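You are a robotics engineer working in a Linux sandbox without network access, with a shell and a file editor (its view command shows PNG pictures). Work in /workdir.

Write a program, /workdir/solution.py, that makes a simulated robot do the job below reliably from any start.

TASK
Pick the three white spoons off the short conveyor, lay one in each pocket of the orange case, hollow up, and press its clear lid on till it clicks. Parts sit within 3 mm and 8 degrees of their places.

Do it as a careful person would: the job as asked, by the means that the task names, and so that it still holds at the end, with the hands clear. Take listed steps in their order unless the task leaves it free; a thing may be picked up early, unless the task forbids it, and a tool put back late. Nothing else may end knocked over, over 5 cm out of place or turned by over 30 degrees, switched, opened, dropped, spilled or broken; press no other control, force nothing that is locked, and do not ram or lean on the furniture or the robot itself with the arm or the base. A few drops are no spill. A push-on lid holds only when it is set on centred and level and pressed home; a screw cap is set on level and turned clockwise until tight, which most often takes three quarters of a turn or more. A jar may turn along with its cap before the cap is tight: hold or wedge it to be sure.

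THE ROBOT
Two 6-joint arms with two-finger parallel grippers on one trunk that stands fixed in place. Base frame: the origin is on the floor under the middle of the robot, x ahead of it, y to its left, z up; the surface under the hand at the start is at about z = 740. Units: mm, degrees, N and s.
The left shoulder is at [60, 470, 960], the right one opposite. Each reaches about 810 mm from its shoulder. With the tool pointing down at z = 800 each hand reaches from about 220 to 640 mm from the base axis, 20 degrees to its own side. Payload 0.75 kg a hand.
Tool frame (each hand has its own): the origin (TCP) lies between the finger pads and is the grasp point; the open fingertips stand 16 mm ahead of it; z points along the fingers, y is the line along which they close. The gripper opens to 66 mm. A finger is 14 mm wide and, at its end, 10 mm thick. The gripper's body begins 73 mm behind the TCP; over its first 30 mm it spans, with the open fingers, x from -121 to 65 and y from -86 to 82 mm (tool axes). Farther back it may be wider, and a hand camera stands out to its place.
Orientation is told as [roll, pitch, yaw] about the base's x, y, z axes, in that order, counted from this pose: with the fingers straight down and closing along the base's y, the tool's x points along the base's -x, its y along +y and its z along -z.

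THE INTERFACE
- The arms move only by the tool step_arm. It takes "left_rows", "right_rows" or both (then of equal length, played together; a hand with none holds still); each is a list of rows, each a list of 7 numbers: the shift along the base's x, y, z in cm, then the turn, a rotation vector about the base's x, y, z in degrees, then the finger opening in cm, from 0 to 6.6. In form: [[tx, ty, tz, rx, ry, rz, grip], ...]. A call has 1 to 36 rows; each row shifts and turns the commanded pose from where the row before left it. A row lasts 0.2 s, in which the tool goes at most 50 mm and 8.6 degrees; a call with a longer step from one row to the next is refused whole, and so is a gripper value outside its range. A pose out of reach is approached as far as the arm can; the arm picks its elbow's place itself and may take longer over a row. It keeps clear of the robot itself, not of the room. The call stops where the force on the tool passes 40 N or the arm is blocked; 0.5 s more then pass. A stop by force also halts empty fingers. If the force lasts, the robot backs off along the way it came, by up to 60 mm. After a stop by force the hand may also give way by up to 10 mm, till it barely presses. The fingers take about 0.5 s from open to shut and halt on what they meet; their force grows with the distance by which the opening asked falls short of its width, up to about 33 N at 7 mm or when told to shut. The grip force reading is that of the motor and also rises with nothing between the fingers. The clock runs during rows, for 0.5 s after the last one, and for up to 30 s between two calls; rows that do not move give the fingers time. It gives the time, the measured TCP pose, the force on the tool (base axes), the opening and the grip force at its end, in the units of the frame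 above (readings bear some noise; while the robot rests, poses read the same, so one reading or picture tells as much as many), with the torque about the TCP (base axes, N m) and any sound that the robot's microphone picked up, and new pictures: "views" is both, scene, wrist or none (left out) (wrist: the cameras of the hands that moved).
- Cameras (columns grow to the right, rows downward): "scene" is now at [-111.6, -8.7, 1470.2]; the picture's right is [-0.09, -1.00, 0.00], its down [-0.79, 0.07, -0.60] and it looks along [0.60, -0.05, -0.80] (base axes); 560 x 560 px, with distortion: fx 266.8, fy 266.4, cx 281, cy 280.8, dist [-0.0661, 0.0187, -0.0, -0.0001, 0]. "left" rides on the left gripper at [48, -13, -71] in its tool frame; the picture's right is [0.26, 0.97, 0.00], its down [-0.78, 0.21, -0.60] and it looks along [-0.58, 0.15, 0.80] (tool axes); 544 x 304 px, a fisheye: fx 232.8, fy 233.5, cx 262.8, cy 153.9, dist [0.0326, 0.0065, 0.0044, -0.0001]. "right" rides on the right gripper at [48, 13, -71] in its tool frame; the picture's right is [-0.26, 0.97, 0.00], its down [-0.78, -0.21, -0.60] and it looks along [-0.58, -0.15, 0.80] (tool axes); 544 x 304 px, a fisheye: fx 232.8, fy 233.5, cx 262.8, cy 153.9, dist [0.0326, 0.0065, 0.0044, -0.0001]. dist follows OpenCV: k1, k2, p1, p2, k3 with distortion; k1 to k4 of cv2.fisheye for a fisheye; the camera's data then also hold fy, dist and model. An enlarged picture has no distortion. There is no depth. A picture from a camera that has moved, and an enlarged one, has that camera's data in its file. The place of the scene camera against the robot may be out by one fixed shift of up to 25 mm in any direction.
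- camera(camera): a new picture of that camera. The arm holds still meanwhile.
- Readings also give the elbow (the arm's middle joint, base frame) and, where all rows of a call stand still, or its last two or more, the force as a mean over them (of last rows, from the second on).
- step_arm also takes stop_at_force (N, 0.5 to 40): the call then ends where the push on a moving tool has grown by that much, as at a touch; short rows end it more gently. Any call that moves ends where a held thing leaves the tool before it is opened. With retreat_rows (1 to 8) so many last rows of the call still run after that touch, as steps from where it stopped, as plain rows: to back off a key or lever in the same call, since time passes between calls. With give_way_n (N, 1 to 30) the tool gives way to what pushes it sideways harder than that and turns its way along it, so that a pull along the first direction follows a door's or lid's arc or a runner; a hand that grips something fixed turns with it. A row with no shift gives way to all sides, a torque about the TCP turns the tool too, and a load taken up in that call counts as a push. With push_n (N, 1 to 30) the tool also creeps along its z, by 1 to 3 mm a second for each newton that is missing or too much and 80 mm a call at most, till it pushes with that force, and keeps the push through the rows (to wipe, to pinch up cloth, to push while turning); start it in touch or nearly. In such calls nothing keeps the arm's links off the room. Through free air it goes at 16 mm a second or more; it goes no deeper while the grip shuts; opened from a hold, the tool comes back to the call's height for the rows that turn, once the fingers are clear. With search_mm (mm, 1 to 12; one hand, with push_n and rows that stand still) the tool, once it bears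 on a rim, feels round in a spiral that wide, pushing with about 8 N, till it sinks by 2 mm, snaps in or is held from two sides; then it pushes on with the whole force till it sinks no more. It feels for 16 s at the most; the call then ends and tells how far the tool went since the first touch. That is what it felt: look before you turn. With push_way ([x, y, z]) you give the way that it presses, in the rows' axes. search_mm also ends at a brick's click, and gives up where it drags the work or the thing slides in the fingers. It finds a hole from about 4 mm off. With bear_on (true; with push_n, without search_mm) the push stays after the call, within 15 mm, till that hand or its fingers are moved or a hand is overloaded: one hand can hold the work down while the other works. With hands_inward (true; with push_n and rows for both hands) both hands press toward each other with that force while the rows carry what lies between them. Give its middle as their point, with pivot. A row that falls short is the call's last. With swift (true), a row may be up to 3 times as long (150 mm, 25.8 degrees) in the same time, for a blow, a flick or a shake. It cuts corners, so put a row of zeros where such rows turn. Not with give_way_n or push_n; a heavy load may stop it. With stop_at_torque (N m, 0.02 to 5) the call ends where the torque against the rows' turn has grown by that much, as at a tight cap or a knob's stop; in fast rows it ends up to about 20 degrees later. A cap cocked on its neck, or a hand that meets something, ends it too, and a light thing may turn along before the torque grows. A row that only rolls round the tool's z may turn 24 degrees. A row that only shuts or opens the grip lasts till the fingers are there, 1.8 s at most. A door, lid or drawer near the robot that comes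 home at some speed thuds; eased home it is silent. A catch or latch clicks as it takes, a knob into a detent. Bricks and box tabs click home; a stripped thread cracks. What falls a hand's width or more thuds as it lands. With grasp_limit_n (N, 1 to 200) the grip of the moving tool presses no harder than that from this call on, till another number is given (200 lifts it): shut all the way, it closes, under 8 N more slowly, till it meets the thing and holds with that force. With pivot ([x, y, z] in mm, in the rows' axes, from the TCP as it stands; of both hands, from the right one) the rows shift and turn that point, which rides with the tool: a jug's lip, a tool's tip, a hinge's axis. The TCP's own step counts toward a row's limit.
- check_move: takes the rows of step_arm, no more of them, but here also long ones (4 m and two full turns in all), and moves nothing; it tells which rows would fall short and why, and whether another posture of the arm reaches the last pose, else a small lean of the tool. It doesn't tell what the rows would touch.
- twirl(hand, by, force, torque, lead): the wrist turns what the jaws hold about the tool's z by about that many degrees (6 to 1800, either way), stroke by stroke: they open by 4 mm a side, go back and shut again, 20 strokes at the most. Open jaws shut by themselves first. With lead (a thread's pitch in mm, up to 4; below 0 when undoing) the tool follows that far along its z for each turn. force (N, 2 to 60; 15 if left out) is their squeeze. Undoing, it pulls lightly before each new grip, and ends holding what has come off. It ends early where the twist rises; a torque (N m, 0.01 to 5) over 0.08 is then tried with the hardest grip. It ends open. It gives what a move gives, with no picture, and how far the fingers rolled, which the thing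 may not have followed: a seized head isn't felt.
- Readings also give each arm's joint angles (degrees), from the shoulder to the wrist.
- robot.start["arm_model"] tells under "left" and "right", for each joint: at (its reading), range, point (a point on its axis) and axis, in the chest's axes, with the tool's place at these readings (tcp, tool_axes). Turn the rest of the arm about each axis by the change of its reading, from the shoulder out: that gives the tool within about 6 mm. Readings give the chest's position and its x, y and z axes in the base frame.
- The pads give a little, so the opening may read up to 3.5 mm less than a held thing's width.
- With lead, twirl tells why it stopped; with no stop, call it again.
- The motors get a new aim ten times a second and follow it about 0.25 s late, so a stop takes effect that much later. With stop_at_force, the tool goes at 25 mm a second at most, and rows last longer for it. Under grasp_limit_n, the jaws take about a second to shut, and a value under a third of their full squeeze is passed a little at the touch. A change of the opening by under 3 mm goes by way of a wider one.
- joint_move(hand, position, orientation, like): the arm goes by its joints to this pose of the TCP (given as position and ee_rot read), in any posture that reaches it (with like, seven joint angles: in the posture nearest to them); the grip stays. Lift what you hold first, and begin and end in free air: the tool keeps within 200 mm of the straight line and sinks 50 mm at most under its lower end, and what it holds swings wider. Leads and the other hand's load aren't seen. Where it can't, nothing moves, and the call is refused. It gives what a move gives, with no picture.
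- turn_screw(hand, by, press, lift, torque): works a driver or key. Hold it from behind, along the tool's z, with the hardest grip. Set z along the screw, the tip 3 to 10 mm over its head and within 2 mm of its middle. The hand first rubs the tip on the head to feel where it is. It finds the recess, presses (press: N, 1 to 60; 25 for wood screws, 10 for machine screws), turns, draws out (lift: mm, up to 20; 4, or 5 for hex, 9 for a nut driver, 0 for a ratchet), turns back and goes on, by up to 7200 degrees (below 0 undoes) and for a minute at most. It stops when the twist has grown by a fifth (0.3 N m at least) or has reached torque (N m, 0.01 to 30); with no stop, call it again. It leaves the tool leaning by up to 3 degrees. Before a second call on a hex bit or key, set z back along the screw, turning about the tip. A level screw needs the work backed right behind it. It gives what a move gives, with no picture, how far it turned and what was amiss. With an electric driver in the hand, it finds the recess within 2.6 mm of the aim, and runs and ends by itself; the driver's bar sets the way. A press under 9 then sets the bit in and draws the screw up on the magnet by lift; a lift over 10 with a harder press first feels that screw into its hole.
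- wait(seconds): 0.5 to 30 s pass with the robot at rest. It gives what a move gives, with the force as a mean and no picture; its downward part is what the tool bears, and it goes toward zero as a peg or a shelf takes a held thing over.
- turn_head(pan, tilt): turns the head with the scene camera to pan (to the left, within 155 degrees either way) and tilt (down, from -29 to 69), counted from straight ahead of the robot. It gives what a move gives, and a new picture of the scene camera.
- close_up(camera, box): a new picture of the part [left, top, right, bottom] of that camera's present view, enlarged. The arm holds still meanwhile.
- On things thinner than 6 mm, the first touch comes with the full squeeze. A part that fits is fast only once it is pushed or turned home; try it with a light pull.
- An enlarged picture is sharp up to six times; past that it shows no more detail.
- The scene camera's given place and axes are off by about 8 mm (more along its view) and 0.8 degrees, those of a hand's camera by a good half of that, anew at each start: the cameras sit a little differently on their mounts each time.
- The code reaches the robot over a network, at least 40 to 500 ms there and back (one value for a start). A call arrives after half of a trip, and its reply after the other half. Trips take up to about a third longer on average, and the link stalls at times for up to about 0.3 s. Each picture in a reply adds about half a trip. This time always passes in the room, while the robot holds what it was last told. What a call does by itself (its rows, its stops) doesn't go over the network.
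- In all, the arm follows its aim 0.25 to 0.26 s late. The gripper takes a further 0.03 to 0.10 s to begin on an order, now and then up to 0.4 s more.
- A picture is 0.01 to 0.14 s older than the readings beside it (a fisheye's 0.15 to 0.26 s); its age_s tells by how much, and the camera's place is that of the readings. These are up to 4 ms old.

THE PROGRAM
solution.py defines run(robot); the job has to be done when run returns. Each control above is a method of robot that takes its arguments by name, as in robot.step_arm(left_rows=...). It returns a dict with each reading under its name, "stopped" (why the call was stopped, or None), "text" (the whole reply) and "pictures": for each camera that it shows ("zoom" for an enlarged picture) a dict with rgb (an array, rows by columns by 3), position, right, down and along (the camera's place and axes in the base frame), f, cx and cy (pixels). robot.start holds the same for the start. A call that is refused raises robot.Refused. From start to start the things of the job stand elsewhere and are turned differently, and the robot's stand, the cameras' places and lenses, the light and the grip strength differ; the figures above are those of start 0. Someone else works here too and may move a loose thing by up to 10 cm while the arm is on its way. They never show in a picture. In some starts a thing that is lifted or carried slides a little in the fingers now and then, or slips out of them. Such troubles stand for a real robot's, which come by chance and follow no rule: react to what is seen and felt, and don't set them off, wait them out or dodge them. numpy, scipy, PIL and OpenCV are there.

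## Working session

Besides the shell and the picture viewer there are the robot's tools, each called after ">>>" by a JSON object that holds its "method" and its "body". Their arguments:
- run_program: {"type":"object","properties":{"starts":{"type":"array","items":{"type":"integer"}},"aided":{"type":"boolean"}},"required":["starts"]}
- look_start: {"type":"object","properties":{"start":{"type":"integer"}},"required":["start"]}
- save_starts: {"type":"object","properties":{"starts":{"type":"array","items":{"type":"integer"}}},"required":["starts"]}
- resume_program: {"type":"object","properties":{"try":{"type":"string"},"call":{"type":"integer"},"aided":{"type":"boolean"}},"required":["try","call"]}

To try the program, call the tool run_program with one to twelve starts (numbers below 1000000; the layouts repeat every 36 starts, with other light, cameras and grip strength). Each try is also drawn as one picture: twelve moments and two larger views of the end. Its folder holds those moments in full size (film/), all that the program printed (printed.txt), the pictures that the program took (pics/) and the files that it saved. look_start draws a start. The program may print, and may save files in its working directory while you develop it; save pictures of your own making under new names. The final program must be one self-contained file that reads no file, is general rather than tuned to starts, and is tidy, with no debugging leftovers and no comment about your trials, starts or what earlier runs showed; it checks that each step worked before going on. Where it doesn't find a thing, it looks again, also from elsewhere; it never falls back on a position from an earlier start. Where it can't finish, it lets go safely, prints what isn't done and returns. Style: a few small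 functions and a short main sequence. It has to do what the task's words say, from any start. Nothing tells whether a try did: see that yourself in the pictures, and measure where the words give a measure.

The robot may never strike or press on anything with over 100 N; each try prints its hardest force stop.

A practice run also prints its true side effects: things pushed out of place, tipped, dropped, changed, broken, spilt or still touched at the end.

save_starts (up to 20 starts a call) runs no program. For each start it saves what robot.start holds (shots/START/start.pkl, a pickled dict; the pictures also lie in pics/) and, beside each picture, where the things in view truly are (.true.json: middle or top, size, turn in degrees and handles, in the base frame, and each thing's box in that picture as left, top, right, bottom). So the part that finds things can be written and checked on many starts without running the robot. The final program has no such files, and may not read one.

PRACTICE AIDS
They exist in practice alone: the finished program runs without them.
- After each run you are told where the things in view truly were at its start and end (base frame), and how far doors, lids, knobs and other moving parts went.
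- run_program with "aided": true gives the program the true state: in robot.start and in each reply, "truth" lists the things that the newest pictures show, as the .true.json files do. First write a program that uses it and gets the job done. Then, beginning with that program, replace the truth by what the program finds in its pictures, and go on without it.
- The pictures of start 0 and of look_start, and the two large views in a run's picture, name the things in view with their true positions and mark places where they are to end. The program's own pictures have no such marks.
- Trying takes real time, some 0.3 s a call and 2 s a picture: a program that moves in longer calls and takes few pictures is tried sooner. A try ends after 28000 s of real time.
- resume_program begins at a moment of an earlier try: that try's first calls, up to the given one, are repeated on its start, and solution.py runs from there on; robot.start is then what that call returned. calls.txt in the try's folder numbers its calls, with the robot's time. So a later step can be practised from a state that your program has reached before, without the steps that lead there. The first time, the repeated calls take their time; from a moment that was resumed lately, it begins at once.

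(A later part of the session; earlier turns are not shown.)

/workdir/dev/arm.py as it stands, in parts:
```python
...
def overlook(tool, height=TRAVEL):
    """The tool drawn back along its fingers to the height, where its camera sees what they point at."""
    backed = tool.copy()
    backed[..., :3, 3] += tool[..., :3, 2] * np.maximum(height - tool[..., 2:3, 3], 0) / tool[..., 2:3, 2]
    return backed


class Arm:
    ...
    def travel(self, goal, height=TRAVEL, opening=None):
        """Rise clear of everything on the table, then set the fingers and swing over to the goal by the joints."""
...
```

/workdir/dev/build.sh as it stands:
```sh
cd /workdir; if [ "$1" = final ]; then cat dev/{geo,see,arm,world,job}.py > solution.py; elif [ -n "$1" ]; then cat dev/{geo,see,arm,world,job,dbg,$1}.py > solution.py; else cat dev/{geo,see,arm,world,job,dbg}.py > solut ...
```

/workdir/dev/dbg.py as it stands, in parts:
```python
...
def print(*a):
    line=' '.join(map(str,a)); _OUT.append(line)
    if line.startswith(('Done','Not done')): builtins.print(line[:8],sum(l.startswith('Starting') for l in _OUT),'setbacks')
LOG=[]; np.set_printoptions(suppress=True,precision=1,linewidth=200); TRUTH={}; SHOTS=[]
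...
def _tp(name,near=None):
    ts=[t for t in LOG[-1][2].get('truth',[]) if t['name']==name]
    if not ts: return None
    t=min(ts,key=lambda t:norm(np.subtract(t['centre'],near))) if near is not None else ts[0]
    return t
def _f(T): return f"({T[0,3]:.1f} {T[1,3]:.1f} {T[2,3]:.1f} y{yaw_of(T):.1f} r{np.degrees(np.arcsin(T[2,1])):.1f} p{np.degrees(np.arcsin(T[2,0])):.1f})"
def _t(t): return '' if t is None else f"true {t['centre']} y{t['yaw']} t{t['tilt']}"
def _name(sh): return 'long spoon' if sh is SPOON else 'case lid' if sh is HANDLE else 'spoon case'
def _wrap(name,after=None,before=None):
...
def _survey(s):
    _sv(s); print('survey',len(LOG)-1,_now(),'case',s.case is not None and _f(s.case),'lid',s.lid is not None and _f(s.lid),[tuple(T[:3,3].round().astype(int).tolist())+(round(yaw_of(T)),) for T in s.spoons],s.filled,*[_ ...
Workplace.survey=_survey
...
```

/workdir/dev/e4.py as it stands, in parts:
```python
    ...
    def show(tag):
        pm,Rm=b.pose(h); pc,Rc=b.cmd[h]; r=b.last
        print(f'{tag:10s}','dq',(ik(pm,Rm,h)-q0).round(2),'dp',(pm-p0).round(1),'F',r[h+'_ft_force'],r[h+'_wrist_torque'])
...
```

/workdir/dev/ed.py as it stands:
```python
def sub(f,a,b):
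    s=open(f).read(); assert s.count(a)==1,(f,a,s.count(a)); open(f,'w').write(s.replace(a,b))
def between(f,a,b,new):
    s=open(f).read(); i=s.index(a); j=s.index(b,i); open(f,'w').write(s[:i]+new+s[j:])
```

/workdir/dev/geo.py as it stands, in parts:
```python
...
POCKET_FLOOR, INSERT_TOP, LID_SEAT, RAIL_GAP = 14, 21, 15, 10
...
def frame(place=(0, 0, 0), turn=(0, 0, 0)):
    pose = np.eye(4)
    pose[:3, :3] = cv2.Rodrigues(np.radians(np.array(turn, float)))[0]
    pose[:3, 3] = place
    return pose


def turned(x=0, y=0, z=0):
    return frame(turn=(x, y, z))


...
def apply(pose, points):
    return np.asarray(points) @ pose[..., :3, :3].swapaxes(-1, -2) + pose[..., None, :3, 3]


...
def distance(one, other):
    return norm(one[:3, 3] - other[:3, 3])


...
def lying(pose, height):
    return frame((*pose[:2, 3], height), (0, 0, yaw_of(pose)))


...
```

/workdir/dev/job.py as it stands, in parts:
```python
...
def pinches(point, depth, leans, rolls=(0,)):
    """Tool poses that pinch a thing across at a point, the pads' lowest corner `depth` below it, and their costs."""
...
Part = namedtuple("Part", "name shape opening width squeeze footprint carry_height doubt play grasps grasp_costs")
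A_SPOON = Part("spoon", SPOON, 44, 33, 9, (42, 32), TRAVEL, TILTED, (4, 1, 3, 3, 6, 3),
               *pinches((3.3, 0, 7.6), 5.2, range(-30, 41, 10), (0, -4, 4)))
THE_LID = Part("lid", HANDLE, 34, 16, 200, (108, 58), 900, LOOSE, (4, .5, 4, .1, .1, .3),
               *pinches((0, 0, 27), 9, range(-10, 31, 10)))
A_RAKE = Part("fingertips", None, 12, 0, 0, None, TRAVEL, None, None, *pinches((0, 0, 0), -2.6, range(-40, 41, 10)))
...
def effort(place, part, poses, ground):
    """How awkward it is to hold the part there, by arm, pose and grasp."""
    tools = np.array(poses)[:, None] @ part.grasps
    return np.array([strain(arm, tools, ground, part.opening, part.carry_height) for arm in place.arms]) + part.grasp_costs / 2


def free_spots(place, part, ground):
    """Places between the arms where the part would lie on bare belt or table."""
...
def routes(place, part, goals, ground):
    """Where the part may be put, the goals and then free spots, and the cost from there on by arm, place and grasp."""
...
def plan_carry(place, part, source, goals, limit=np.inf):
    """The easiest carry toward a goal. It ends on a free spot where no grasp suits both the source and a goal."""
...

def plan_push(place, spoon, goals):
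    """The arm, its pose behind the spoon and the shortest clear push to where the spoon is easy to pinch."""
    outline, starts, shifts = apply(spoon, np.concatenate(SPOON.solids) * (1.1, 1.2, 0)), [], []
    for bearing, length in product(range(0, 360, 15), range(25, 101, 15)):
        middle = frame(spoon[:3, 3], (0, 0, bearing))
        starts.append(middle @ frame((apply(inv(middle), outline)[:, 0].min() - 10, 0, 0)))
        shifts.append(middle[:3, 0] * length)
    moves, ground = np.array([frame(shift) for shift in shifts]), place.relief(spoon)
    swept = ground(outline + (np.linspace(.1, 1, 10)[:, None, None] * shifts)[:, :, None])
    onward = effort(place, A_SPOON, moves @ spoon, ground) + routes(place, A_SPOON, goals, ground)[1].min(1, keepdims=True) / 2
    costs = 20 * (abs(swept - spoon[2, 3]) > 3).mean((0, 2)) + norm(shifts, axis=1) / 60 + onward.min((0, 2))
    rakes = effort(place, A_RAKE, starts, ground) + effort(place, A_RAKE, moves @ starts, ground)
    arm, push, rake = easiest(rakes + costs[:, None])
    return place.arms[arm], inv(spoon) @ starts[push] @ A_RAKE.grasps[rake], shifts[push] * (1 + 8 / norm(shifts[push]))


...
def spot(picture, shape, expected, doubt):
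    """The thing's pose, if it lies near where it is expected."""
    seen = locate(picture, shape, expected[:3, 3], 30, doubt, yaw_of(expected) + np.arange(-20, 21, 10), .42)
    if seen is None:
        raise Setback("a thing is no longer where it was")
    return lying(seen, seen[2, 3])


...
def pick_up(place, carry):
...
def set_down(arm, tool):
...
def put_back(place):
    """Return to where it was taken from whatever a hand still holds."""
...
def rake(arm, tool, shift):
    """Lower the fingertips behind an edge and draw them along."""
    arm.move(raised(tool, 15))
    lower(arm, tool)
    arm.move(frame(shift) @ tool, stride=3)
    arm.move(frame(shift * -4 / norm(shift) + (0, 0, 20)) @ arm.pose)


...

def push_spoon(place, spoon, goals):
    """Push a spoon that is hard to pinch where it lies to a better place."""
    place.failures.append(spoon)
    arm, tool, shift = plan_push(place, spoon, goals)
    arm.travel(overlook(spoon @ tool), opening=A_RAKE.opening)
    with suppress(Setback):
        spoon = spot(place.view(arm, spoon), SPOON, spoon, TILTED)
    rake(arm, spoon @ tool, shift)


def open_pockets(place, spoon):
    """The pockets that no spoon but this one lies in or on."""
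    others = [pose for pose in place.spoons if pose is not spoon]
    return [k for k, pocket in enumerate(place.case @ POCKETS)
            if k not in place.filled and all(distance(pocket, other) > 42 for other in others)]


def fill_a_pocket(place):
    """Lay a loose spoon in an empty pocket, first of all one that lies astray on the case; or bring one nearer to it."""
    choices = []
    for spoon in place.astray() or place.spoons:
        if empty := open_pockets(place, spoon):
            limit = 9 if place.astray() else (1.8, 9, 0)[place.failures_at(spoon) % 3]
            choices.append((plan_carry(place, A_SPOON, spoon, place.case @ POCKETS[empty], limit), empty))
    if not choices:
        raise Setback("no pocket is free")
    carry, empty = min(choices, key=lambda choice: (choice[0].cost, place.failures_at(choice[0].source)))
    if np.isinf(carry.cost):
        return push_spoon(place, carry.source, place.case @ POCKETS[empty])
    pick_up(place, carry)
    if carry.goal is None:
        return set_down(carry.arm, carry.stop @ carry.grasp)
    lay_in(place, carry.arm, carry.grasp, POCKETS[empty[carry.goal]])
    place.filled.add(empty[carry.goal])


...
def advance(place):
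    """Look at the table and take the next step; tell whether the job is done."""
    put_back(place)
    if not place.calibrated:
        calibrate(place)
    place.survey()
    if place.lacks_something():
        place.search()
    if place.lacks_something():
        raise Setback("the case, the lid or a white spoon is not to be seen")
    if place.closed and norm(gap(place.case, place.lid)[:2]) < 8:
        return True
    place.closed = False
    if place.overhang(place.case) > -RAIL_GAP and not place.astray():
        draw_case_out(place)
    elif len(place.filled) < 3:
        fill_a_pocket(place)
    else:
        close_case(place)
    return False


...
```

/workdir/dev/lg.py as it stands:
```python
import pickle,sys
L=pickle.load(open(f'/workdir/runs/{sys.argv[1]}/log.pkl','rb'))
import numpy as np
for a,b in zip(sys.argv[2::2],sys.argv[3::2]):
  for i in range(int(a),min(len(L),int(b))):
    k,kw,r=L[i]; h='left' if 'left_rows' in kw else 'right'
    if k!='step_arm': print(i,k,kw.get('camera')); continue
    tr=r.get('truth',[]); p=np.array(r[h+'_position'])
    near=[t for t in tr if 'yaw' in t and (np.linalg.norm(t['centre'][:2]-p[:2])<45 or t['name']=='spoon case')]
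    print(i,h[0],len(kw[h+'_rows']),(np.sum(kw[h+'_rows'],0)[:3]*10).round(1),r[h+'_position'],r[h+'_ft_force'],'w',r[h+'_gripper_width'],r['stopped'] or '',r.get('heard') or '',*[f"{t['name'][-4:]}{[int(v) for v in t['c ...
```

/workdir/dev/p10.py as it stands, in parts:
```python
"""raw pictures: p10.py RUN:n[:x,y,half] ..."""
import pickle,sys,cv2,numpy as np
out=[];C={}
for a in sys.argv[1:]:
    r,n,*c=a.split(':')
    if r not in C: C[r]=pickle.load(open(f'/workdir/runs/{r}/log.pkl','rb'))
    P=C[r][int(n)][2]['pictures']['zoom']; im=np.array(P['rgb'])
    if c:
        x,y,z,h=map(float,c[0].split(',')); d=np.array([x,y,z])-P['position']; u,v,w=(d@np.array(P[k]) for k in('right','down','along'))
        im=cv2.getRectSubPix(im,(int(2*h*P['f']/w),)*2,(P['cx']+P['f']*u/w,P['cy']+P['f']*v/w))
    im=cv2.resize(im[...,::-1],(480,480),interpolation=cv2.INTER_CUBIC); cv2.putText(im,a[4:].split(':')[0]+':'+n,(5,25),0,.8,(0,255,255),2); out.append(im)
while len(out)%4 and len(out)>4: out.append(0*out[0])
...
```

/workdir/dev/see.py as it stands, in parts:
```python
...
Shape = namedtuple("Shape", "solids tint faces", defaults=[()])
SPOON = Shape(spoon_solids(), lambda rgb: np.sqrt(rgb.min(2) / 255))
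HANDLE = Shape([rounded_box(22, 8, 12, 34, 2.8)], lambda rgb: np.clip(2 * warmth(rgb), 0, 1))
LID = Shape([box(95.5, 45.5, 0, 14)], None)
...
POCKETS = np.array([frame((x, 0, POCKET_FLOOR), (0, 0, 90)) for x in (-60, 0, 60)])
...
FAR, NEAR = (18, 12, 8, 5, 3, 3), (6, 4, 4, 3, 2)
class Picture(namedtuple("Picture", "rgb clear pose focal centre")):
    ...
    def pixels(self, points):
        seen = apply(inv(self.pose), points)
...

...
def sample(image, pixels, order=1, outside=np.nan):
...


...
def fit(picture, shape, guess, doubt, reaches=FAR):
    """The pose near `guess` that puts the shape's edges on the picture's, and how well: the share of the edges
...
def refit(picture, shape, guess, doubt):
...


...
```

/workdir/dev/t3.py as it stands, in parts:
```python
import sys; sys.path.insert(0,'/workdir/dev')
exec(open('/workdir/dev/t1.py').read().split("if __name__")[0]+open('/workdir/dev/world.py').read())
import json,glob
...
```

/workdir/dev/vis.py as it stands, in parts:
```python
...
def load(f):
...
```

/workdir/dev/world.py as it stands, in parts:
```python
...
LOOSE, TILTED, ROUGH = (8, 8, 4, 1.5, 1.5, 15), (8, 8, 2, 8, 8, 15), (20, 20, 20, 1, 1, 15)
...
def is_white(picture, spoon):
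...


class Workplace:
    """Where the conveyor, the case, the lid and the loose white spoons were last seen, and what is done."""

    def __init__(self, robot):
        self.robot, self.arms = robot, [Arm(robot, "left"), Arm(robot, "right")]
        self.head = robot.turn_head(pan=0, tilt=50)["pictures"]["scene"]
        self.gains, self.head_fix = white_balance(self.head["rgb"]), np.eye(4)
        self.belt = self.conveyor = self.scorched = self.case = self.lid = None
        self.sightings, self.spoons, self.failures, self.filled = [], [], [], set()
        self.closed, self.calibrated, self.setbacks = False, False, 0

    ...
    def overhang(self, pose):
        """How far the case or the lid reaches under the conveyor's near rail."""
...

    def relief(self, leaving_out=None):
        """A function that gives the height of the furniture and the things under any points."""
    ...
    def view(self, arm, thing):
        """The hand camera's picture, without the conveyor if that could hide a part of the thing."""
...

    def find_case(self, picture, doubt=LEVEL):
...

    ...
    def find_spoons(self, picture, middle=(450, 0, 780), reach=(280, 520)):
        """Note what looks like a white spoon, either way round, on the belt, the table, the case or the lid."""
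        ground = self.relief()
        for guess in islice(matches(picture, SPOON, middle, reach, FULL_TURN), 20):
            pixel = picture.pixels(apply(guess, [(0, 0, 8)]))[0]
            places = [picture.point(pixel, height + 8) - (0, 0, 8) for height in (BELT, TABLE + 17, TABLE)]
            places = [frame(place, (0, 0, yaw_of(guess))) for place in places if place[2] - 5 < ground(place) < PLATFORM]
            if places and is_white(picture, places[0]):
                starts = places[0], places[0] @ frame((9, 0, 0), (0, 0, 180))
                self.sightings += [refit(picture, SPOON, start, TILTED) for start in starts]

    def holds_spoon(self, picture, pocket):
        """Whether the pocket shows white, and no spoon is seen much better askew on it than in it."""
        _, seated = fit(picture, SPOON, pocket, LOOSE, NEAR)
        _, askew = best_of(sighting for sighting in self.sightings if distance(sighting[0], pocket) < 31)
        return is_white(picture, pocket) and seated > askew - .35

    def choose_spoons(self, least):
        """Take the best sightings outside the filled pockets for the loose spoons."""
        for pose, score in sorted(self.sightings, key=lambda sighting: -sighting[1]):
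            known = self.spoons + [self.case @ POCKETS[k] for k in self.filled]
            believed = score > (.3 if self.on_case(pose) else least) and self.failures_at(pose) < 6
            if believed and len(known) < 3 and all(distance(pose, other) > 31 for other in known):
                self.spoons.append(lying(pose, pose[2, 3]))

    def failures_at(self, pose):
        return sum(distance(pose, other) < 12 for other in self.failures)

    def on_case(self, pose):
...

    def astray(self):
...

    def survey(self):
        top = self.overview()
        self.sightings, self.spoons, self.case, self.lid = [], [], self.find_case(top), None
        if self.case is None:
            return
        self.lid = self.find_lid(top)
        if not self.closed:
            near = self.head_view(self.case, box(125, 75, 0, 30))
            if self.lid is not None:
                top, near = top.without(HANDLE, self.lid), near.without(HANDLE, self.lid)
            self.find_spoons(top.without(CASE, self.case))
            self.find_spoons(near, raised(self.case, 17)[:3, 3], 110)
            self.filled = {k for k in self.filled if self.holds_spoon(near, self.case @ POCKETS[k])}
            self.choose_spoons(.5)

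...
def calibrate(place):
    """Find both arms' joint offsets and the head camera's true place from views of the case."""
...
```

View /workdir/pics/m.png

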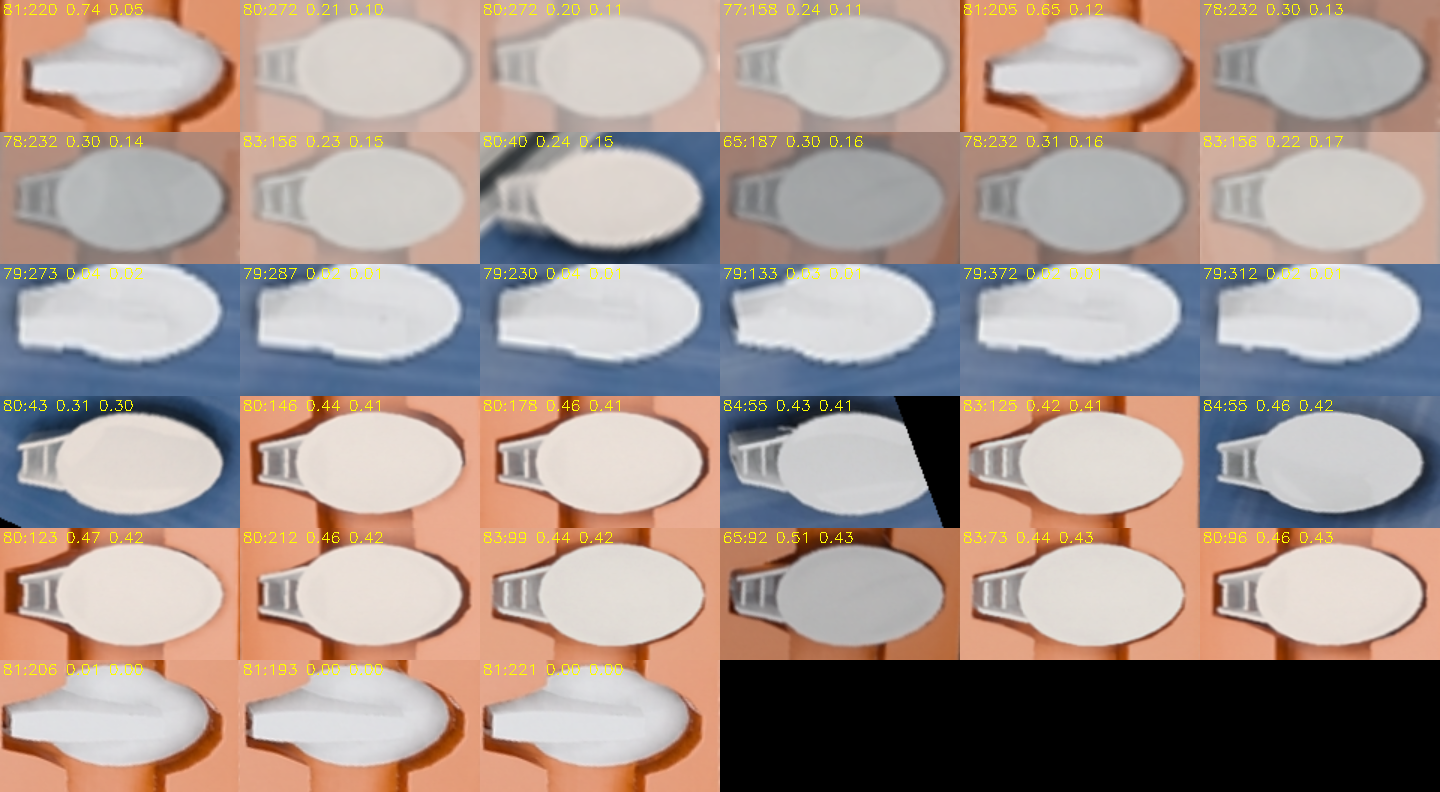

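```bash
cd /workdir/dev; mkdir -p v31; cp geo.py see.py arm.py world.py job.py v31/; python3 - <<'E'
from ed import *
sub('see.py','''HANDLE = Shape(''','''UPTURNED = SPOON._replace(solids=[solid * (1, 1, -1) + (0, 0, 8) for solid in SPOON.solids])
HANDLE = Shape(''')
sub('world.py','''class Workplace:
''','''def is_hollow_up(picture, spoon):
    """Whether the dark cells between the ribs of its stub show."""
    points = list(product(np.arange(-32, -17, .5), (-1.5, 0, 1.5), [7.5]))
    light = sample(picture.rgb.min(2), picture.pixels(apply(spoon, points)), outside=0).reshape(-1, 3).mean(1)
    ribs = np.minimum(np.maximum.accumulate(light), np.maximum.accumulate(light[::-1])[::-1])
    return (ribs - light).max() > .07 * light.max()


class Workplace:
''')
sub('world.py','''        self.sightings, self.spoons, self.failures, self.filled = [], [], [], set()
''','''        self.sightings, self.spoons, self.upturned, self.failures, self.filled = [], [], [], [], set()
''')
sub('world.py','''"""Note what looks like a white spoon, either way round, on the belt, the table, the case or the lid."""''','''"""Note what looks like a white spoon, either way round or up, on the belt, the table, the case or the lid."""''')
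sub('world.py','''                starts = places[0], places[0] @ frame((9, 0, 0), (0, 0, 180))
                self.sightings += [refit(picture, SPOON, start, TILTED) for start in starts]
''','''                for shape, start in product((SPOON, UPTURNED), (places[0], places[0] @ frame((9, 0, 0), (0, 0, 180)))):
                    pose, score = refit(picture, shape, start, TILTED)
                    if is_hollow_up(picture, pose) == (shape is SPOON):
                        self.sightings.append((pose, score, shape))
''')
between('world.py','    def holds_spoon','    def failures_at','''    def holds_spoon(self, picture, pocket):
        """Whether the pocket shows a white spoon, hollow up, that is not seen much better askew on it than in it."""
        pose, seated = fit(picture, SPOON, pocket, LOOSE, NEAR)
        askew = max((score for other, score, _ in self.sightings if distance(other, pocket) < 31), default=0)
        return is_white(picture, pocket) and is_hollow_up(picture, pose) and seated > askew - .35

    def choose_spoons(self, least):
        """Take the best sightings outside the filled pockets for the loose spoons."""
        for pose, score, shape in sorted(self.sightings, key=lambda sighting: -sighting[1]):
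            known = self.spoons + [self.case @ POCKETS[k] for k in self.filled]
            believed = score > (.3 if self.on_case(pose) else least) and self.failures_at(pose) < 6
            if believed and len(known) < 3 and all(distance(pose, other) > 31 for other in known):
                self.spoons.append(lying(pose, pose[2, 3]))
                if shape is UPTURNED:
                    self.upturned.append(self.spoons[-1])

''')
sub('world.py','''        self.sightings, self.spoons, self.case, self.lid = [], [], self.find_case(top), None
''','''        self.sightings, self.spoons, self.upturned, self.case, self.lid = [], [], [], self.find_case(top), None
''')
sub('job.py','''THE_LID = Part(''','''A_STUB = Part("upturned spoon", UPTURNED, 34, 14, 9, (48, 32), 900, TILTED, None,
              *pinches((-26, 0, 4), 2.8, (-40, -30, 30, 40)))
THE_LID = Part(''')
sub('job.py','''def plan_push(place, spoon, goals):''','''def plan_push(place, part, spoon, goals):''')
sub('job.py','''    onward = effort(place, A_SPOON, moves @ spoon, ground) + routes(place, A_SPOON, goals, ground)[1].min(1, keepdims=True) / 2''','''    onward = effort(place, part, moves @ spoon, ground) + routes(place, part, goals, ground)[1].min(1, keepdims=True) / 2''')
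between('job.py','def push_spoon','def open_pockets','''def push_spoon(place, part, spoon, goals):
    """Push a spoon that is hard to pinch where it lies to a better place."""
    place.failures.append(spoon)
    arm, tool, shift = plan_push(place, part, spoon, goals)
    arm.travel(overlook(spoon @ tool), opening=A_RAKE.opening)
    with suppress(Setback):
        spoon = spot(place.view(arm, spoon), part.shape, spoon, TILTED)
    rake(arm, spoon @ tool, shift)


def turn_over(place, spoon):
    """Take a spoon that lies hollow down by its stub, stand it on its tip and let it tip on to its back."""
    on_its_tip = frame((34, 0, 0), (0, 0, 180)) @ turned(y=105) @ frame((-34, 0, 0))
    goals = free_spots(place, A_STUB, place.relief()) @ on_its_tip
    carry = plan_carry(place, A_STUB, spoon, goals, (9, 9, 0)[place.failures_at(spoon) % 3])
    if np.isinf(carry.cost):
        return push_spoon(place, A_STUB, spoon, goals)
    pick_up(place, carry)
    set_down(carry.arm, carry.stop @ carry.grasp)


''')
sub('job.py','''        return push_spoon(place, carry.source, place.case @ POCKETS[empty])''','''        return push_spoon(place, A_SPOON, carry.source, place.case @ POCKETS[empty])''')
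sub('job.py','''    if place.overhang(place.case) > -RAIL_GAP and not place.astray():
''','''    if place.upturned:
        turn_over(place, place.upturned[0])
    elif place.overhang(place.case) > -RAIL_GAP and not place.astray():
''')
sub('dbg.py',"'long spoon' if sh is SPOON","'long spoon' if sh is SPOON or sh is UPTURNED")
sub('dbg.py',"s.filled,*[_t(_tp('long spoon',T[:3,3])) for T in s.spoons if s.on_case(T)])","s.filled,*[_t(_tp('long spoon',T[:3,3])) for T in s.spoons if s.on_case(T)],*['UPTURNED '+_f(T) for T in s.upturned],'tilts',sorted({(tuple(t['centre']),t['tilt']) for x in LOG[-3:] for t in x[2].get('truth',[]) if t['name']=='long spoon' and t['tilt']}))")
E
cat > flip.py <<'E'
# practice only: first turn the spoons hollow down, to rehearse turning them back
_adv=advance; _todo=[3]
_UP=A_STUB._replace(shape=SPOON,width=16,grasps=pinches((-26,0,6),3.5,(-40,-30,30,40))[0])
def advance(place):
    if not place.calibrated: calibrate(place)
    if _todo[0]:
        _todo[0]-=1; put_back(place); place.survey()
        goals=free_spots(place,A_STUB,place.relief())@frame((34,0,0),(0,0,180))@turned(y=105)@frame((-34,0,-8))
        cs=[plan_carry(place,_UP,s,goals) for s in place.spoons if not any(s is u for u in place.upturned)]
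        cs=[c for c in cs if c.goal is not None and np.isfinite(c.cost)]
        if cs:
            c=min(cs,key=lambda c:c.cost); print('REHEARSE'); pick_up(place,c); set_down(c.arm,c.stop@c.grasp)
        return False
    return _adv(place)
def fill_a_pocket(place):
    print('Done turning'); raise SystemExit
def draw_case_out(place): fill_a_pocket(place)
_run2=run
def run(robot):
    try: _run2(robot)
    except SystemExit: pass
E
cd ..; bash dev/build.sh flip
```

```text
1132 solution.py
```

>>> {"method": "run_program", "body": {"starts": [79,81], "aided": true}}

```text
start 79: the program ran to its end; ended at 215 s after 80 calls; force stops 0; side effects: none; picture: runs/032_start79/film.png
truly, at the start (base frame, mm): spoon case middle [385.0, -81.0, 750.0], turned 100.0 degrees; long spoon middle [500.0, 72.0, 814.0], turned -169.0 degrees; long spoon middle [505.0, -105.0, 814.0], turned -47.0 degrees; long spoon middle [500.0, -201.0, 814.0], turned -70.0 degrees; case lid middle [343.0, -326.0, 757.0], turned 75.0 degrees; long scorched spoon middle [505.0, -5.0, 814.0], turned 38.0 degrees; long scorched spoon middle [500.0, -300.0, 814.0], turned -160.0 degrees
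truly, at the end (base frame, mm): spoon case middle [385.0, -81.0, 750.0], turned 100.0 degrees; long spoon middle [500.0, 72.0, 814.0], turned -169.0 degrees; long spoon middle [505.0, -105.0, 814.0], turned -47.0 degrees; long spoon middle [466.0, -238.0, 814.0], turned -66.0 degrees; case lid middle [343.0, -326.0, 757.0], turned 75.0 degrees; long scorched spoon middle [500.0, -300.0, 814.0], turned -160.0 degrees; door lever middle [672.0, 562.0, 1021.0], turned to -0.0 degrees (shut 0.0, open 40.0)
truly, parts that move: door lever turns from 0 (shut) to 40 (open) degrees: -0 at the start, -0 to -0 on the way, -0 at the end
Done tur 3 setbacks

start 81: the program ran to its end; ended at 255 s after 90 calls; force stops 0; side effects: none; picture: runs/032_start81/film.png
truly, at the start (base frame, mm): spoon case middle [352.0, 345.0, 750.0], turned -104.0 degrees; long spoon middle [469.0, 338.0, 814.0], turned -130.0 degrees; long spoon middle [502.0, 96.0, 814.0], turned 163.0 degrees; long spoon middle [484.0, -12.0, 814.0], turned 92.0 degrees; case lid middle [313.0, 2.0, 757.0], turned -90.0 degrees; long scorched spoon middle [505.0, 195.0, 814.0], turned 38.0 degrees
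truly, at the end (base frame, mm): spoon case middle [352.0, 345.0, 750.0], turned -104.0 degrees; long spoon middle [435.0, 293.0, 813.0], turned -155.0 degrees; long spoon middle [502.0, 96.0, 814.0], turned 163.0 degrees; long spoon middle [536.0, -37.0, 814.0], turned 92.0 degrees; case lid middle [313.0, 2.0, 757.0], turned -90.0 degrees; long scorched spoon middle [505.0, 195.0, 814.0], turned 38.0 degrees; door lever middle [672.0, 761.0, 1021.0], turned to -0.0 degrees (shut 0.0, open 40.0)
truly, parts that move: door lever turns from 0 (shut) to 40 (open) degrees: -0 at the start, -0 to -0 on the way, -0 at the end
Done tur 4 setbacks
```

```bash
cd /workdir; cut -c1-260 runs/032_start79/dbg.txt; cut -c1-260 runs/032_start81/dbg.txt
```

```text
calibrated 39 [array([-1.5, -0.1,  0.1,  1.9,  0.3, -0. ]), array([-0.3, -0.2, -0.1,  1.2, -1.6, -0.4])] [array([ 9.5, -0.8, -4.7,  0.1,  0.1, -0.2]), array([ 3.2, -0.6, -2.1, -0.1,  0.4,  0.2])]
survey 42 98.5 case (392.1 -78.0 740.0 y100.0 r0.1 p-0.0) lid (352.1 -322.2 739.9 y76.9 r-0.0 p-0.0) [(506, 73, 810, -169), (511, -102, 810, -47), (507, -197, 810, -69)] set() tilts []
REHEARSE
plan 42 upturned spoon right cost 1.4 from (507.3 -197.0 809.9 y-69.3 r0.0 p0.0) lean 30 roll 0 to (355.5 63.5 774.9 y15.0 r0.0 p-75.0) 1
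    44 long spoon (507.6 -198.0 810.9 y-69.2 r0.0 p0.0) d [ 0.3 -1.   1.1  0.1] 0.91 true [500.0, -201.0, 814.0] y-70.0 t0
    46 long spoon (507.3 -198.1 811.3 y-69.0 r1.6 p-1.2) d [-0.3 -0.1  0.4  0.2] 0.84 true [500.0, -201.0, 814.0] y-70.0 t0
      settle 50 4 [ 1.1  0.  -0.6 -0.  -0.1  0.2] [10.8, 9.2, -1.5]
Starting the step again: the fingers missed the upturned spoon
survey 57 144.9 case (392.1 -78.0 740.0 y100.0 r0.1 p-0.0) lid (352.1 -322.2 739.9 y76.8 r-0.0 p-0.0) [(506, 73, 810, -169), (511, -102, 810, -47), (515, -213, 810, -67)] set() tilts []
REHEARSE
plan 57 upturned spoon right cost 1.5 from (514.8 -213.1 809.8 y-66.6 r0.0 p0.0) lean 30 roll 0 to (355.5 63.5 774.9 y15.0 r0.0 p-75.0) 1
    59 long spoon (514.7 -214.1 811.1 y-66.6 r0.0 p0.0) d [-0.1 -1.   1.3  0. ] 0.92 true [508.0, -217.0, 814.0] y-67.0 t0
    61 long spoon (514.5 -214.2 811.5 y-66.4 r1.4 p-0.8) d [-0.2 -0.1  0.4  0.2] 0.92 true [508.0, -217.0, 814.0] y-67.0 t0
      settle 66 5 [ 1.4 -0.4  0.3 -0.1  0.  -0. ] [-3.1, -2.8, -1.8]
Starting the step again: the fingers missed the upturned spoon
survey 73 184.7 case (392.1 -78.0 740.0 y100.0 r0.1 p-0.0) lid (352.1 -322.2 739.9 y76.8 r-0.0 p-0.0) [(506, 73, 810, -169), (511, -102, 810, -47), (523, -224, 810, -66)] set() tilts []
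REHEARSE
plan 73 upturned spoon right cost 1.9 from (522.7 -224.1 809.9 y-66.2 r0.0 p0.0) lean 30 roll 0 to (355.5 63.5 774.9 y15.0 r0.0 p-75.0) 56
    75 FAILED spot long spoon expected (522.7 -224.1 809.9 y-66.2 r0.0 p0.0) last (423.3 17.5 740.1 y59.4 r-0.2 p0.9) 0.05 true [466.0, -238.0, 814.0] y-66.0 t0
Starting the step again: a thing is no longer where it was
survey 80 213.1 case (392.1 -78.0 740.0 y100.0 r0.1 p-0.0) lid (352.1 -322.2 739.9 y76.8 r-0.0 p-0.0) [(473, -234, 810, -66), (506, 73, 810, -169), (511, -102, 810, -47)] set() tilts []
Done turning
calibrated 38 [array([ 0.5,  0.1, -0.2,  1.8,  0.1,  1.6]), array([ 1. ,  0.4,  0.1, -3.2, -0.4, -2. ])] [array([ 0.3, -1.7,  1.8,  0.4,  0.7,  0.1]), array([-5. , -1.8,  2.2, -0.1,  0. , -0. ])]
survey 41 94.6 case (350.8 337.3 740.1 y-105.2 r0.0 p0.0) lid (306.1 1.1 740.0 y90.6 r-0.0 p0.0) [(463, 327, 810, -131), (490, 90, 810, 163), (471, -16, 810, 91)] set() tilts []
REHEARSE
plan 41 upturned spoon right cost 0.3 from (470.9 -15.8 809.9 y91.3 r0.0 p0.0) lean 30 roll 0 to (507.0 -155.0 844.9 y-0.0 r0.0 p-75.0) 242
    43 long spoon (484.0 -14.6 807.8 y91.7 r0.0 p0.0) d [13.2  1.2 -2.1  0.5] 0.81 true [484.0, -12.0, 814.0] y92.0 t0
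    45 long spoon (484.2 -13.8 807.2 y92.0 r0.0 p-0.5) d [ 0.1  0.8 -0.6  0.3] 0.93 true [484.0, -12.0, 814.0] y92.0 t0
      settle 48 3 [ 0.9  1.  -0.9  0.2 -0.1 -0. ] [5.4, 3.9, -3.0]
  # 49 134.6 stopped in row 2 (right hand): the held thing left the tool; the commanded pose is now the 
Starting the step again: stopped in row 2 (right hand): the held thing left the tool; the commanded pose is now the measured one
survey 54 141.2 case (350.7 337.3 740.1 y-105.2 r0.1 p0.0) lid (306.1 1.1 740.0 y90.2 r-0.0 p0.0) [(490, 90, 810, 163), (479, -1, 810, 88), (463, 327, 810, -131)] set() UPTURNED (478.9 -1.4 810.3 y88.5 r0.0 p0.0) tilts []
REHEARSE
plan 54 upturned spoon left cost 1.1 from (463.3 327.3 809.9 y-131.0 r0.0 p-0.0) lean 40 roll 0 to (337.9 183.5 774.9 y15.0 r0.0 p-75.0) 457
    56 long spoon (466.7 328.4 809.8 y-131.6 r0.0 p-0.0) d [ 3.4  1.  -0.2 -0.5] 0.76 true [469.0, 338.0, 814.0] y-130.0 t0
    58 long spoon (467.0 328.3 809.6 y-131.5 r-0.5 p-0.3) d [ 0.3 -0.1 -0.1  0.1] 0.84 true [469.0, 338.0, 814.0] y-130.0 t0
      settle 62 4 [-0.2 -0.1 -0.9 -0.1  0.1 -0.1] [-0.4, 0.0, -3.1]
Starting the step again: the fingers missed the upturned spoon
survey 69 178.5 case (350.8 337.3 740.1 y-105.2 r0.0 p0.0) lid (306.1 1.1 740.0 y90.2 r-0.0 p0.0) [(490, 90, 810, 163), (479, -1, 810, 88), (455, 316, 810, -132)] set() UPTURNED (478.9 -1.4 810.3 y88.5 r0.0 p0.0) tilts []
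REHEARSE
plan 69 upturned spoon left cost 0.9 from (454.8 316.3 809.8 y-131.5 r0.0 p-0.0) lean 40 roll 0 to (337.4 183.5 774.9 y15.0 r0.0 p-75.0) 472
    71 long spoon (457.8 317.1 809.6 y-131.7 r0.0 p-0.0) d [ 3.   0.8 -0.3 -0.2] 0.61 true [460.0, 327.0, 814.0] y-131.0 t0
    73 long spoon (458.0 317.0 809.6 y-131.7 r-1.2 p0.0) d [ 0.3 -0.   0.   0. ] 0.68 true [460.0, 327.0, 814.0] y-131.0 t0
      settle 75 2 [ 0.7  0.  -1.   0.  -0.3 -0.1] [-2.6, 0.2, 1.9]
Starting the step again: the fingers missed the upturned spoon
survey 83 217.5 case (350.8 337.3 740.1 y-105.2 r0.0 p0.0) lid (306.1 1.1 740.0 y90.4 r-0.0 p0.0) [(428, 283, 810, -155), (490, 90, 810, 163), (479, -1, 810, 88)] set() UPTURNED (478.8 -1.4 810.3 y88.4 r0.0 p0.0) tilts [((435.0, 293.0, 813.0), 10)]
plan 83 upturned spoon right cost 1.2 from (478.8 -1.4 810.3 y88.4 r0.0 p0.0) lean 30 roll 0 to (511.2 -155.0 842.8 y-0.0 r0.0 p-75.0) 412
    85 FAILED spot long spoon expected (478.8 -1.4 810.3 y88.4 r0.0 p0.0) last (505.0 -6.6 810.3 y98.2 r-0.3 p0.1) 0.03 true [536.0, -37.0, 814.0] y92.0 t0
Starting the step again: a thing is no longer where it was
survey 90 252.4 case (350.7 337.3 740.1 y-105.2 r0.0 p0.0) lid (306.1 1.1 740.0 y89.6 r-0.0 p0.0) [(428, 283, 810, -155), (490, 90, 810, 163), (520, -41, 810, 87)] set() tilts [((435.0, 293.0, 813.0), 10)]
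Done turning
```

```bash
cd /workdir; export OMP_NUM_THREADS=1; python3 dev/lg.py 032_start79 46 55 61 70; python3 dev/lg.py 032_start81 45 52 58 66 73 80; python3 dev/p10.py 032_start81:52:492,3,814,70 032_start81:53:492,3,814,70 032_start81:45 032_start79:46; python3 -c "
import pickle
L=pickle.load(open('runs/032_start79/log.pkl','rb')); print(L[51][2]['text'][:1500])"
```

```text
46 close_up right
47 r 3 [ -2.9  -3.7 -31.3] [493.2, -173.7, 835.7] [-1.9, -0.5, 1.3] w 34.0   case[385, -81, 750] 100 t0 poon[500, -201, 814] -70 t0
48 r 2 [-1.1  4.2 -2. ] [492.6, -174.5, 830.0] [-4.1, -2.3, 2.2] w 33.6   case[385, -81, 750] 100 t0 poon[500, -201, 814] -70 t0
49 r 2 [ 2.6  2.9 13.3] [494.6, -173.0, 834.4] [-3.2, -3.3, -1.9] w 33.8   case[385, -81, 750] 100 t0 poon[500, -201, 814] -70 t0
50 r 2 [-2.  -1.2 -2.8] [494.4, -173.3, 831.9] [10.8, 9.2, -1.5] w 33.8   case[385, -81, 750] 100 t0 poon[500, -201, 814] -70 t0
51 r 2 [0. 0. 0.] [493.6, -173.8, 831.7] [6.9, 7.6, -2.2] w 0.0   case[385, -81, 750] 100 t0
52 r 2 [0. 0. 0.] [493.4, -173.9, 831.9] [-5.0, -5.1, -0.1] w 33.9   case[385, -81, 750] 100 t0
53 r 4 [ 0.3  0.5 36.2] [491.9, -175.2, 861.7] [-0.4, -0.1, -3.6] w 33.9   case[385, -81, 750] 100 t0 poon[508, -217, 814] -67 t0
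54 r 23 [-169.5 -330.4  133. ] [326.7, -497.9, 1014.8] [5.5, 0.7, 1.4] w 65.9   case[385, -81, 750] 100 t0
61 close_up right
62 r 3 [ -3.3  -6.  -31.5] [499.4, -189.7, 835.5] [1.2, 1.0, 2.9] w 34.1   case[385, -81, 750] 100 t0 poon[508, -217, 814] -67 t0
63 r 2 [ 0.7  0.4 -1.2] [499.2, -191.4, 831.4] [-2.5, -1.0, 1.6] w 34.1   case[385, -81, 750] 100 t0 poon[508, -217, 814] -67 t0
64 r 2 [-1.9  4.2  1. ] [499.4, -191.4, 830.9] [-8.1, -8.4, 0.7] w 34.1   case[385, -81, 750] 100 t0 poon[508, -217, 814] -67 t0
65 r 2 [ 1.1  2.3 11.2] [499.9, -191.2, 830.9] [-1.3, -2.5, -2.5] w 34.1   case[385, -81, 750] 100 t0 poon[508, -217, 814] -67 t0
66 r 2 [-0.5  1.   1.4] [500.7, -190.4, 832.9] [-3.1, -2.8, -1.8] w 34.1   case[385, -81, 750] 100 t0 poon[508, -217, 814] -67 t0
67 r 2 [0. 0. 0.] [501.6, -189.1, 833.2] [3.5, 4.6, -2.7] w 0.0   case[385, -81, 750] 100 t0 poon[515, -228, 814] -66 t0
68 r 2 [0. 0. 0.] [501.6, -188.6, 833.0] [3.9, 3.0, -0.3] w 34.0   case[385, -81, 750] 100 t0 poon[515, -228, 814] -66 t0
69 r 4 [ 0.3  0.5 36.2] [500.1, -190.6, 865.6] [0.8, -0.5, -4.5] w 34.0   case[385, -81, 750] 100 t0 poon[515, -228, 814] -66 t0
45 close_up right
46 r 3 [  0.7   1.4 -20. ] [490.9, -45.7, 838.5] [-5.7, -3.8, 1.4] w 34.2   case[352, 345, 750] -104 t0 poon[484, -12, 814] 92 t0
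47 r 2 [-1.2  0.1 -2.1] [489.1, -45.1, 834.2] [-9.9, -6.7, 1.7] w 34.2   case[352, 345, 750] -104 t0 poon[484, -12, 814] 92 t0
48 r 2 [ 1.9  0.5 13. ] [490.8, -44.5, 835.2] [5.4, 3.9, -3.0] w 34.2   case[352, 345, 750] -104 t0 poon[484, -12, 814] 92 t0
49 r 2 [0. 0. 0.] [490.9, -43.9, 841.6] [3.4, 1.4, 0.1] w 0.2 stopped in row 2 (right hand): the held thing left the tool; the commanded pose is now the measured one  case[352, 345, 750] -104 t0
50 r 5 [ 0.1  0.8 47. ] [489.2, -44.7, 873.1] [-1.5, -1.1, -4.5] w 0.2   case[352, 345, 750] -104 t0
51 r 21 [-162.  -450.9  124.5] [333.4, -487.7, 1022.7] [5.5, 0.1, 1.0] w 66.1   case[352, 345, 750] -104 t0
58 close_up left
59 l 3 [ -4.7  -1.  -29.1] [487.4, 362.7, 828.0] [0.4, 0.0, 1.8] w 34.2   case[352, 345, 750] -104 t0 poon[469, 338, 814] -130 t0
60 l 2 [ 1.2 -0.6 -0.8] [486.2, 361.3, 825.4] [-5.7, 0.8, 2.2] w 34.2   case[352, 345, 750] -104 t0 poon[469, 338, 814] -130 t0
61 l 2 [4.1 0.5 9.6] [486.1, 361.6, 824.5] [0.3, 0.4, -3.3] w 34.2   case[352, 345, 750] -104 t0 poon[469, 338, 814] -130 t0
62 l 2 [1.  0.4 1.2] [487.2, 361.9, 825.0] [-0.4, 0.0, -3.1] w 34.2   case[352, 345, 750] -104 t0 poon[469, 338, 814] -130 t0
63 l 2 [0. 0. 0.] [488.2, 361.7, 825.3] [1.7, 0.0, -3.4] w 0.0   case[352, 345, 750] -104 t0 poon[460, 327, 814] -131 t0
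64 l 2 [0. 0. 0.] [488.8, 361.7, 825.4] [6.9, -0.6, -3.2] w 34.2   case[352, 345, 750] -104 t0
65 l 4 [-0.4  0.  35. ] [487.2, 361.7, 858.2] [0.5, -0.5, -4.7] w 34.2   case[352, 345, 750] -104 t0 poon[460, 327, 814] -131 t0
73 close_up left
74 l 3 [ -1.4   0.  -29.5] [478.1, 350.8, 827.3] [-4.3, 1.1, 2.1] w 34.1   case[352, 345, 750] -104 t0 poon[460, 327, 814] -131 t0
75 l 2 [ 0.4 -0.1 -1.2] [479.3, 350.7, 824.9] [-2.6, 0.2, 1.9] w 34.1   case[352, 345, 750] -104 t0 poon[460, 327, 814] -131 t0
76 l 2 [0. 0. 0.] [478.2, 349.8, 825.0] [-3.2, 0.5, 2.1] w 0.1   case[352, 345, 750] -104 t0
77 l 2 [0. 0. 0.] [478.2, 349.9, 824.8] [-3.7, 1.1, 1.2] w 34.1   case[352, 345, 750] -104 t0
78 l 4 [ 2.5 -0.1 44.2] [477.3, 350.3, 856.8] [1.8, -0.2, -3.8] w 34.1   case[352, 345, 750] -104 t0
79 l 3 [-0.1 -0.  12.1] [477.9, 350.3, 868.2] [0.3, 0.1, -4.7] w 34.1   case[352, 345, 750] -104 t0
time_s: 136.2
left_position: [327.5, 498.0, 1013.0]
left_ee_rot: [-0.9, 2.1, 0.3]
left_ft_force: [1.2, -0.3, 0.1]
left_mean force: [0.41, -0.06, -0.16]
left_wrist_torque: [-0.01, 0.02, 0.0]
left_gripper_width: 66.2
left_gripper_force: 0.0
left_joint angles: [-6.4, -14.7, 0.0, 114.8, 0.6, 82.1, -6.2]
left_elbow: [40.4, 467.4, 1265.4]
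right_position: [493.6, -173.8, 831.7]
right_ee_rot: [0.7, 32.1, 110.9]
right_ft_force: [6.9, 7.6, -2.2]
right_mean force: [7.37, 7.12, -2.46]
right_wrist_torque: [0.0, 0.14, -0.03]
right_gripper_width: 0.0
right_gripper_force: 12.0
right_joint angles: [44.9, 53.2, 0.0, 54.5, -28.8, 87.7, -60.7]
right_elbow: [256.3, -274.3, 1092.4]
right joints allow a turn about the tool's z of: [230.0, -110.0]
chest position: [0.1, 0.0, 960.1]
chest axes: [[1.0, 0.0, 0.0], [0.0, 1.0, 0.0], [0.0, 0.0, 1.0]]
head pan, tilt: [0.0, 49.9]
```

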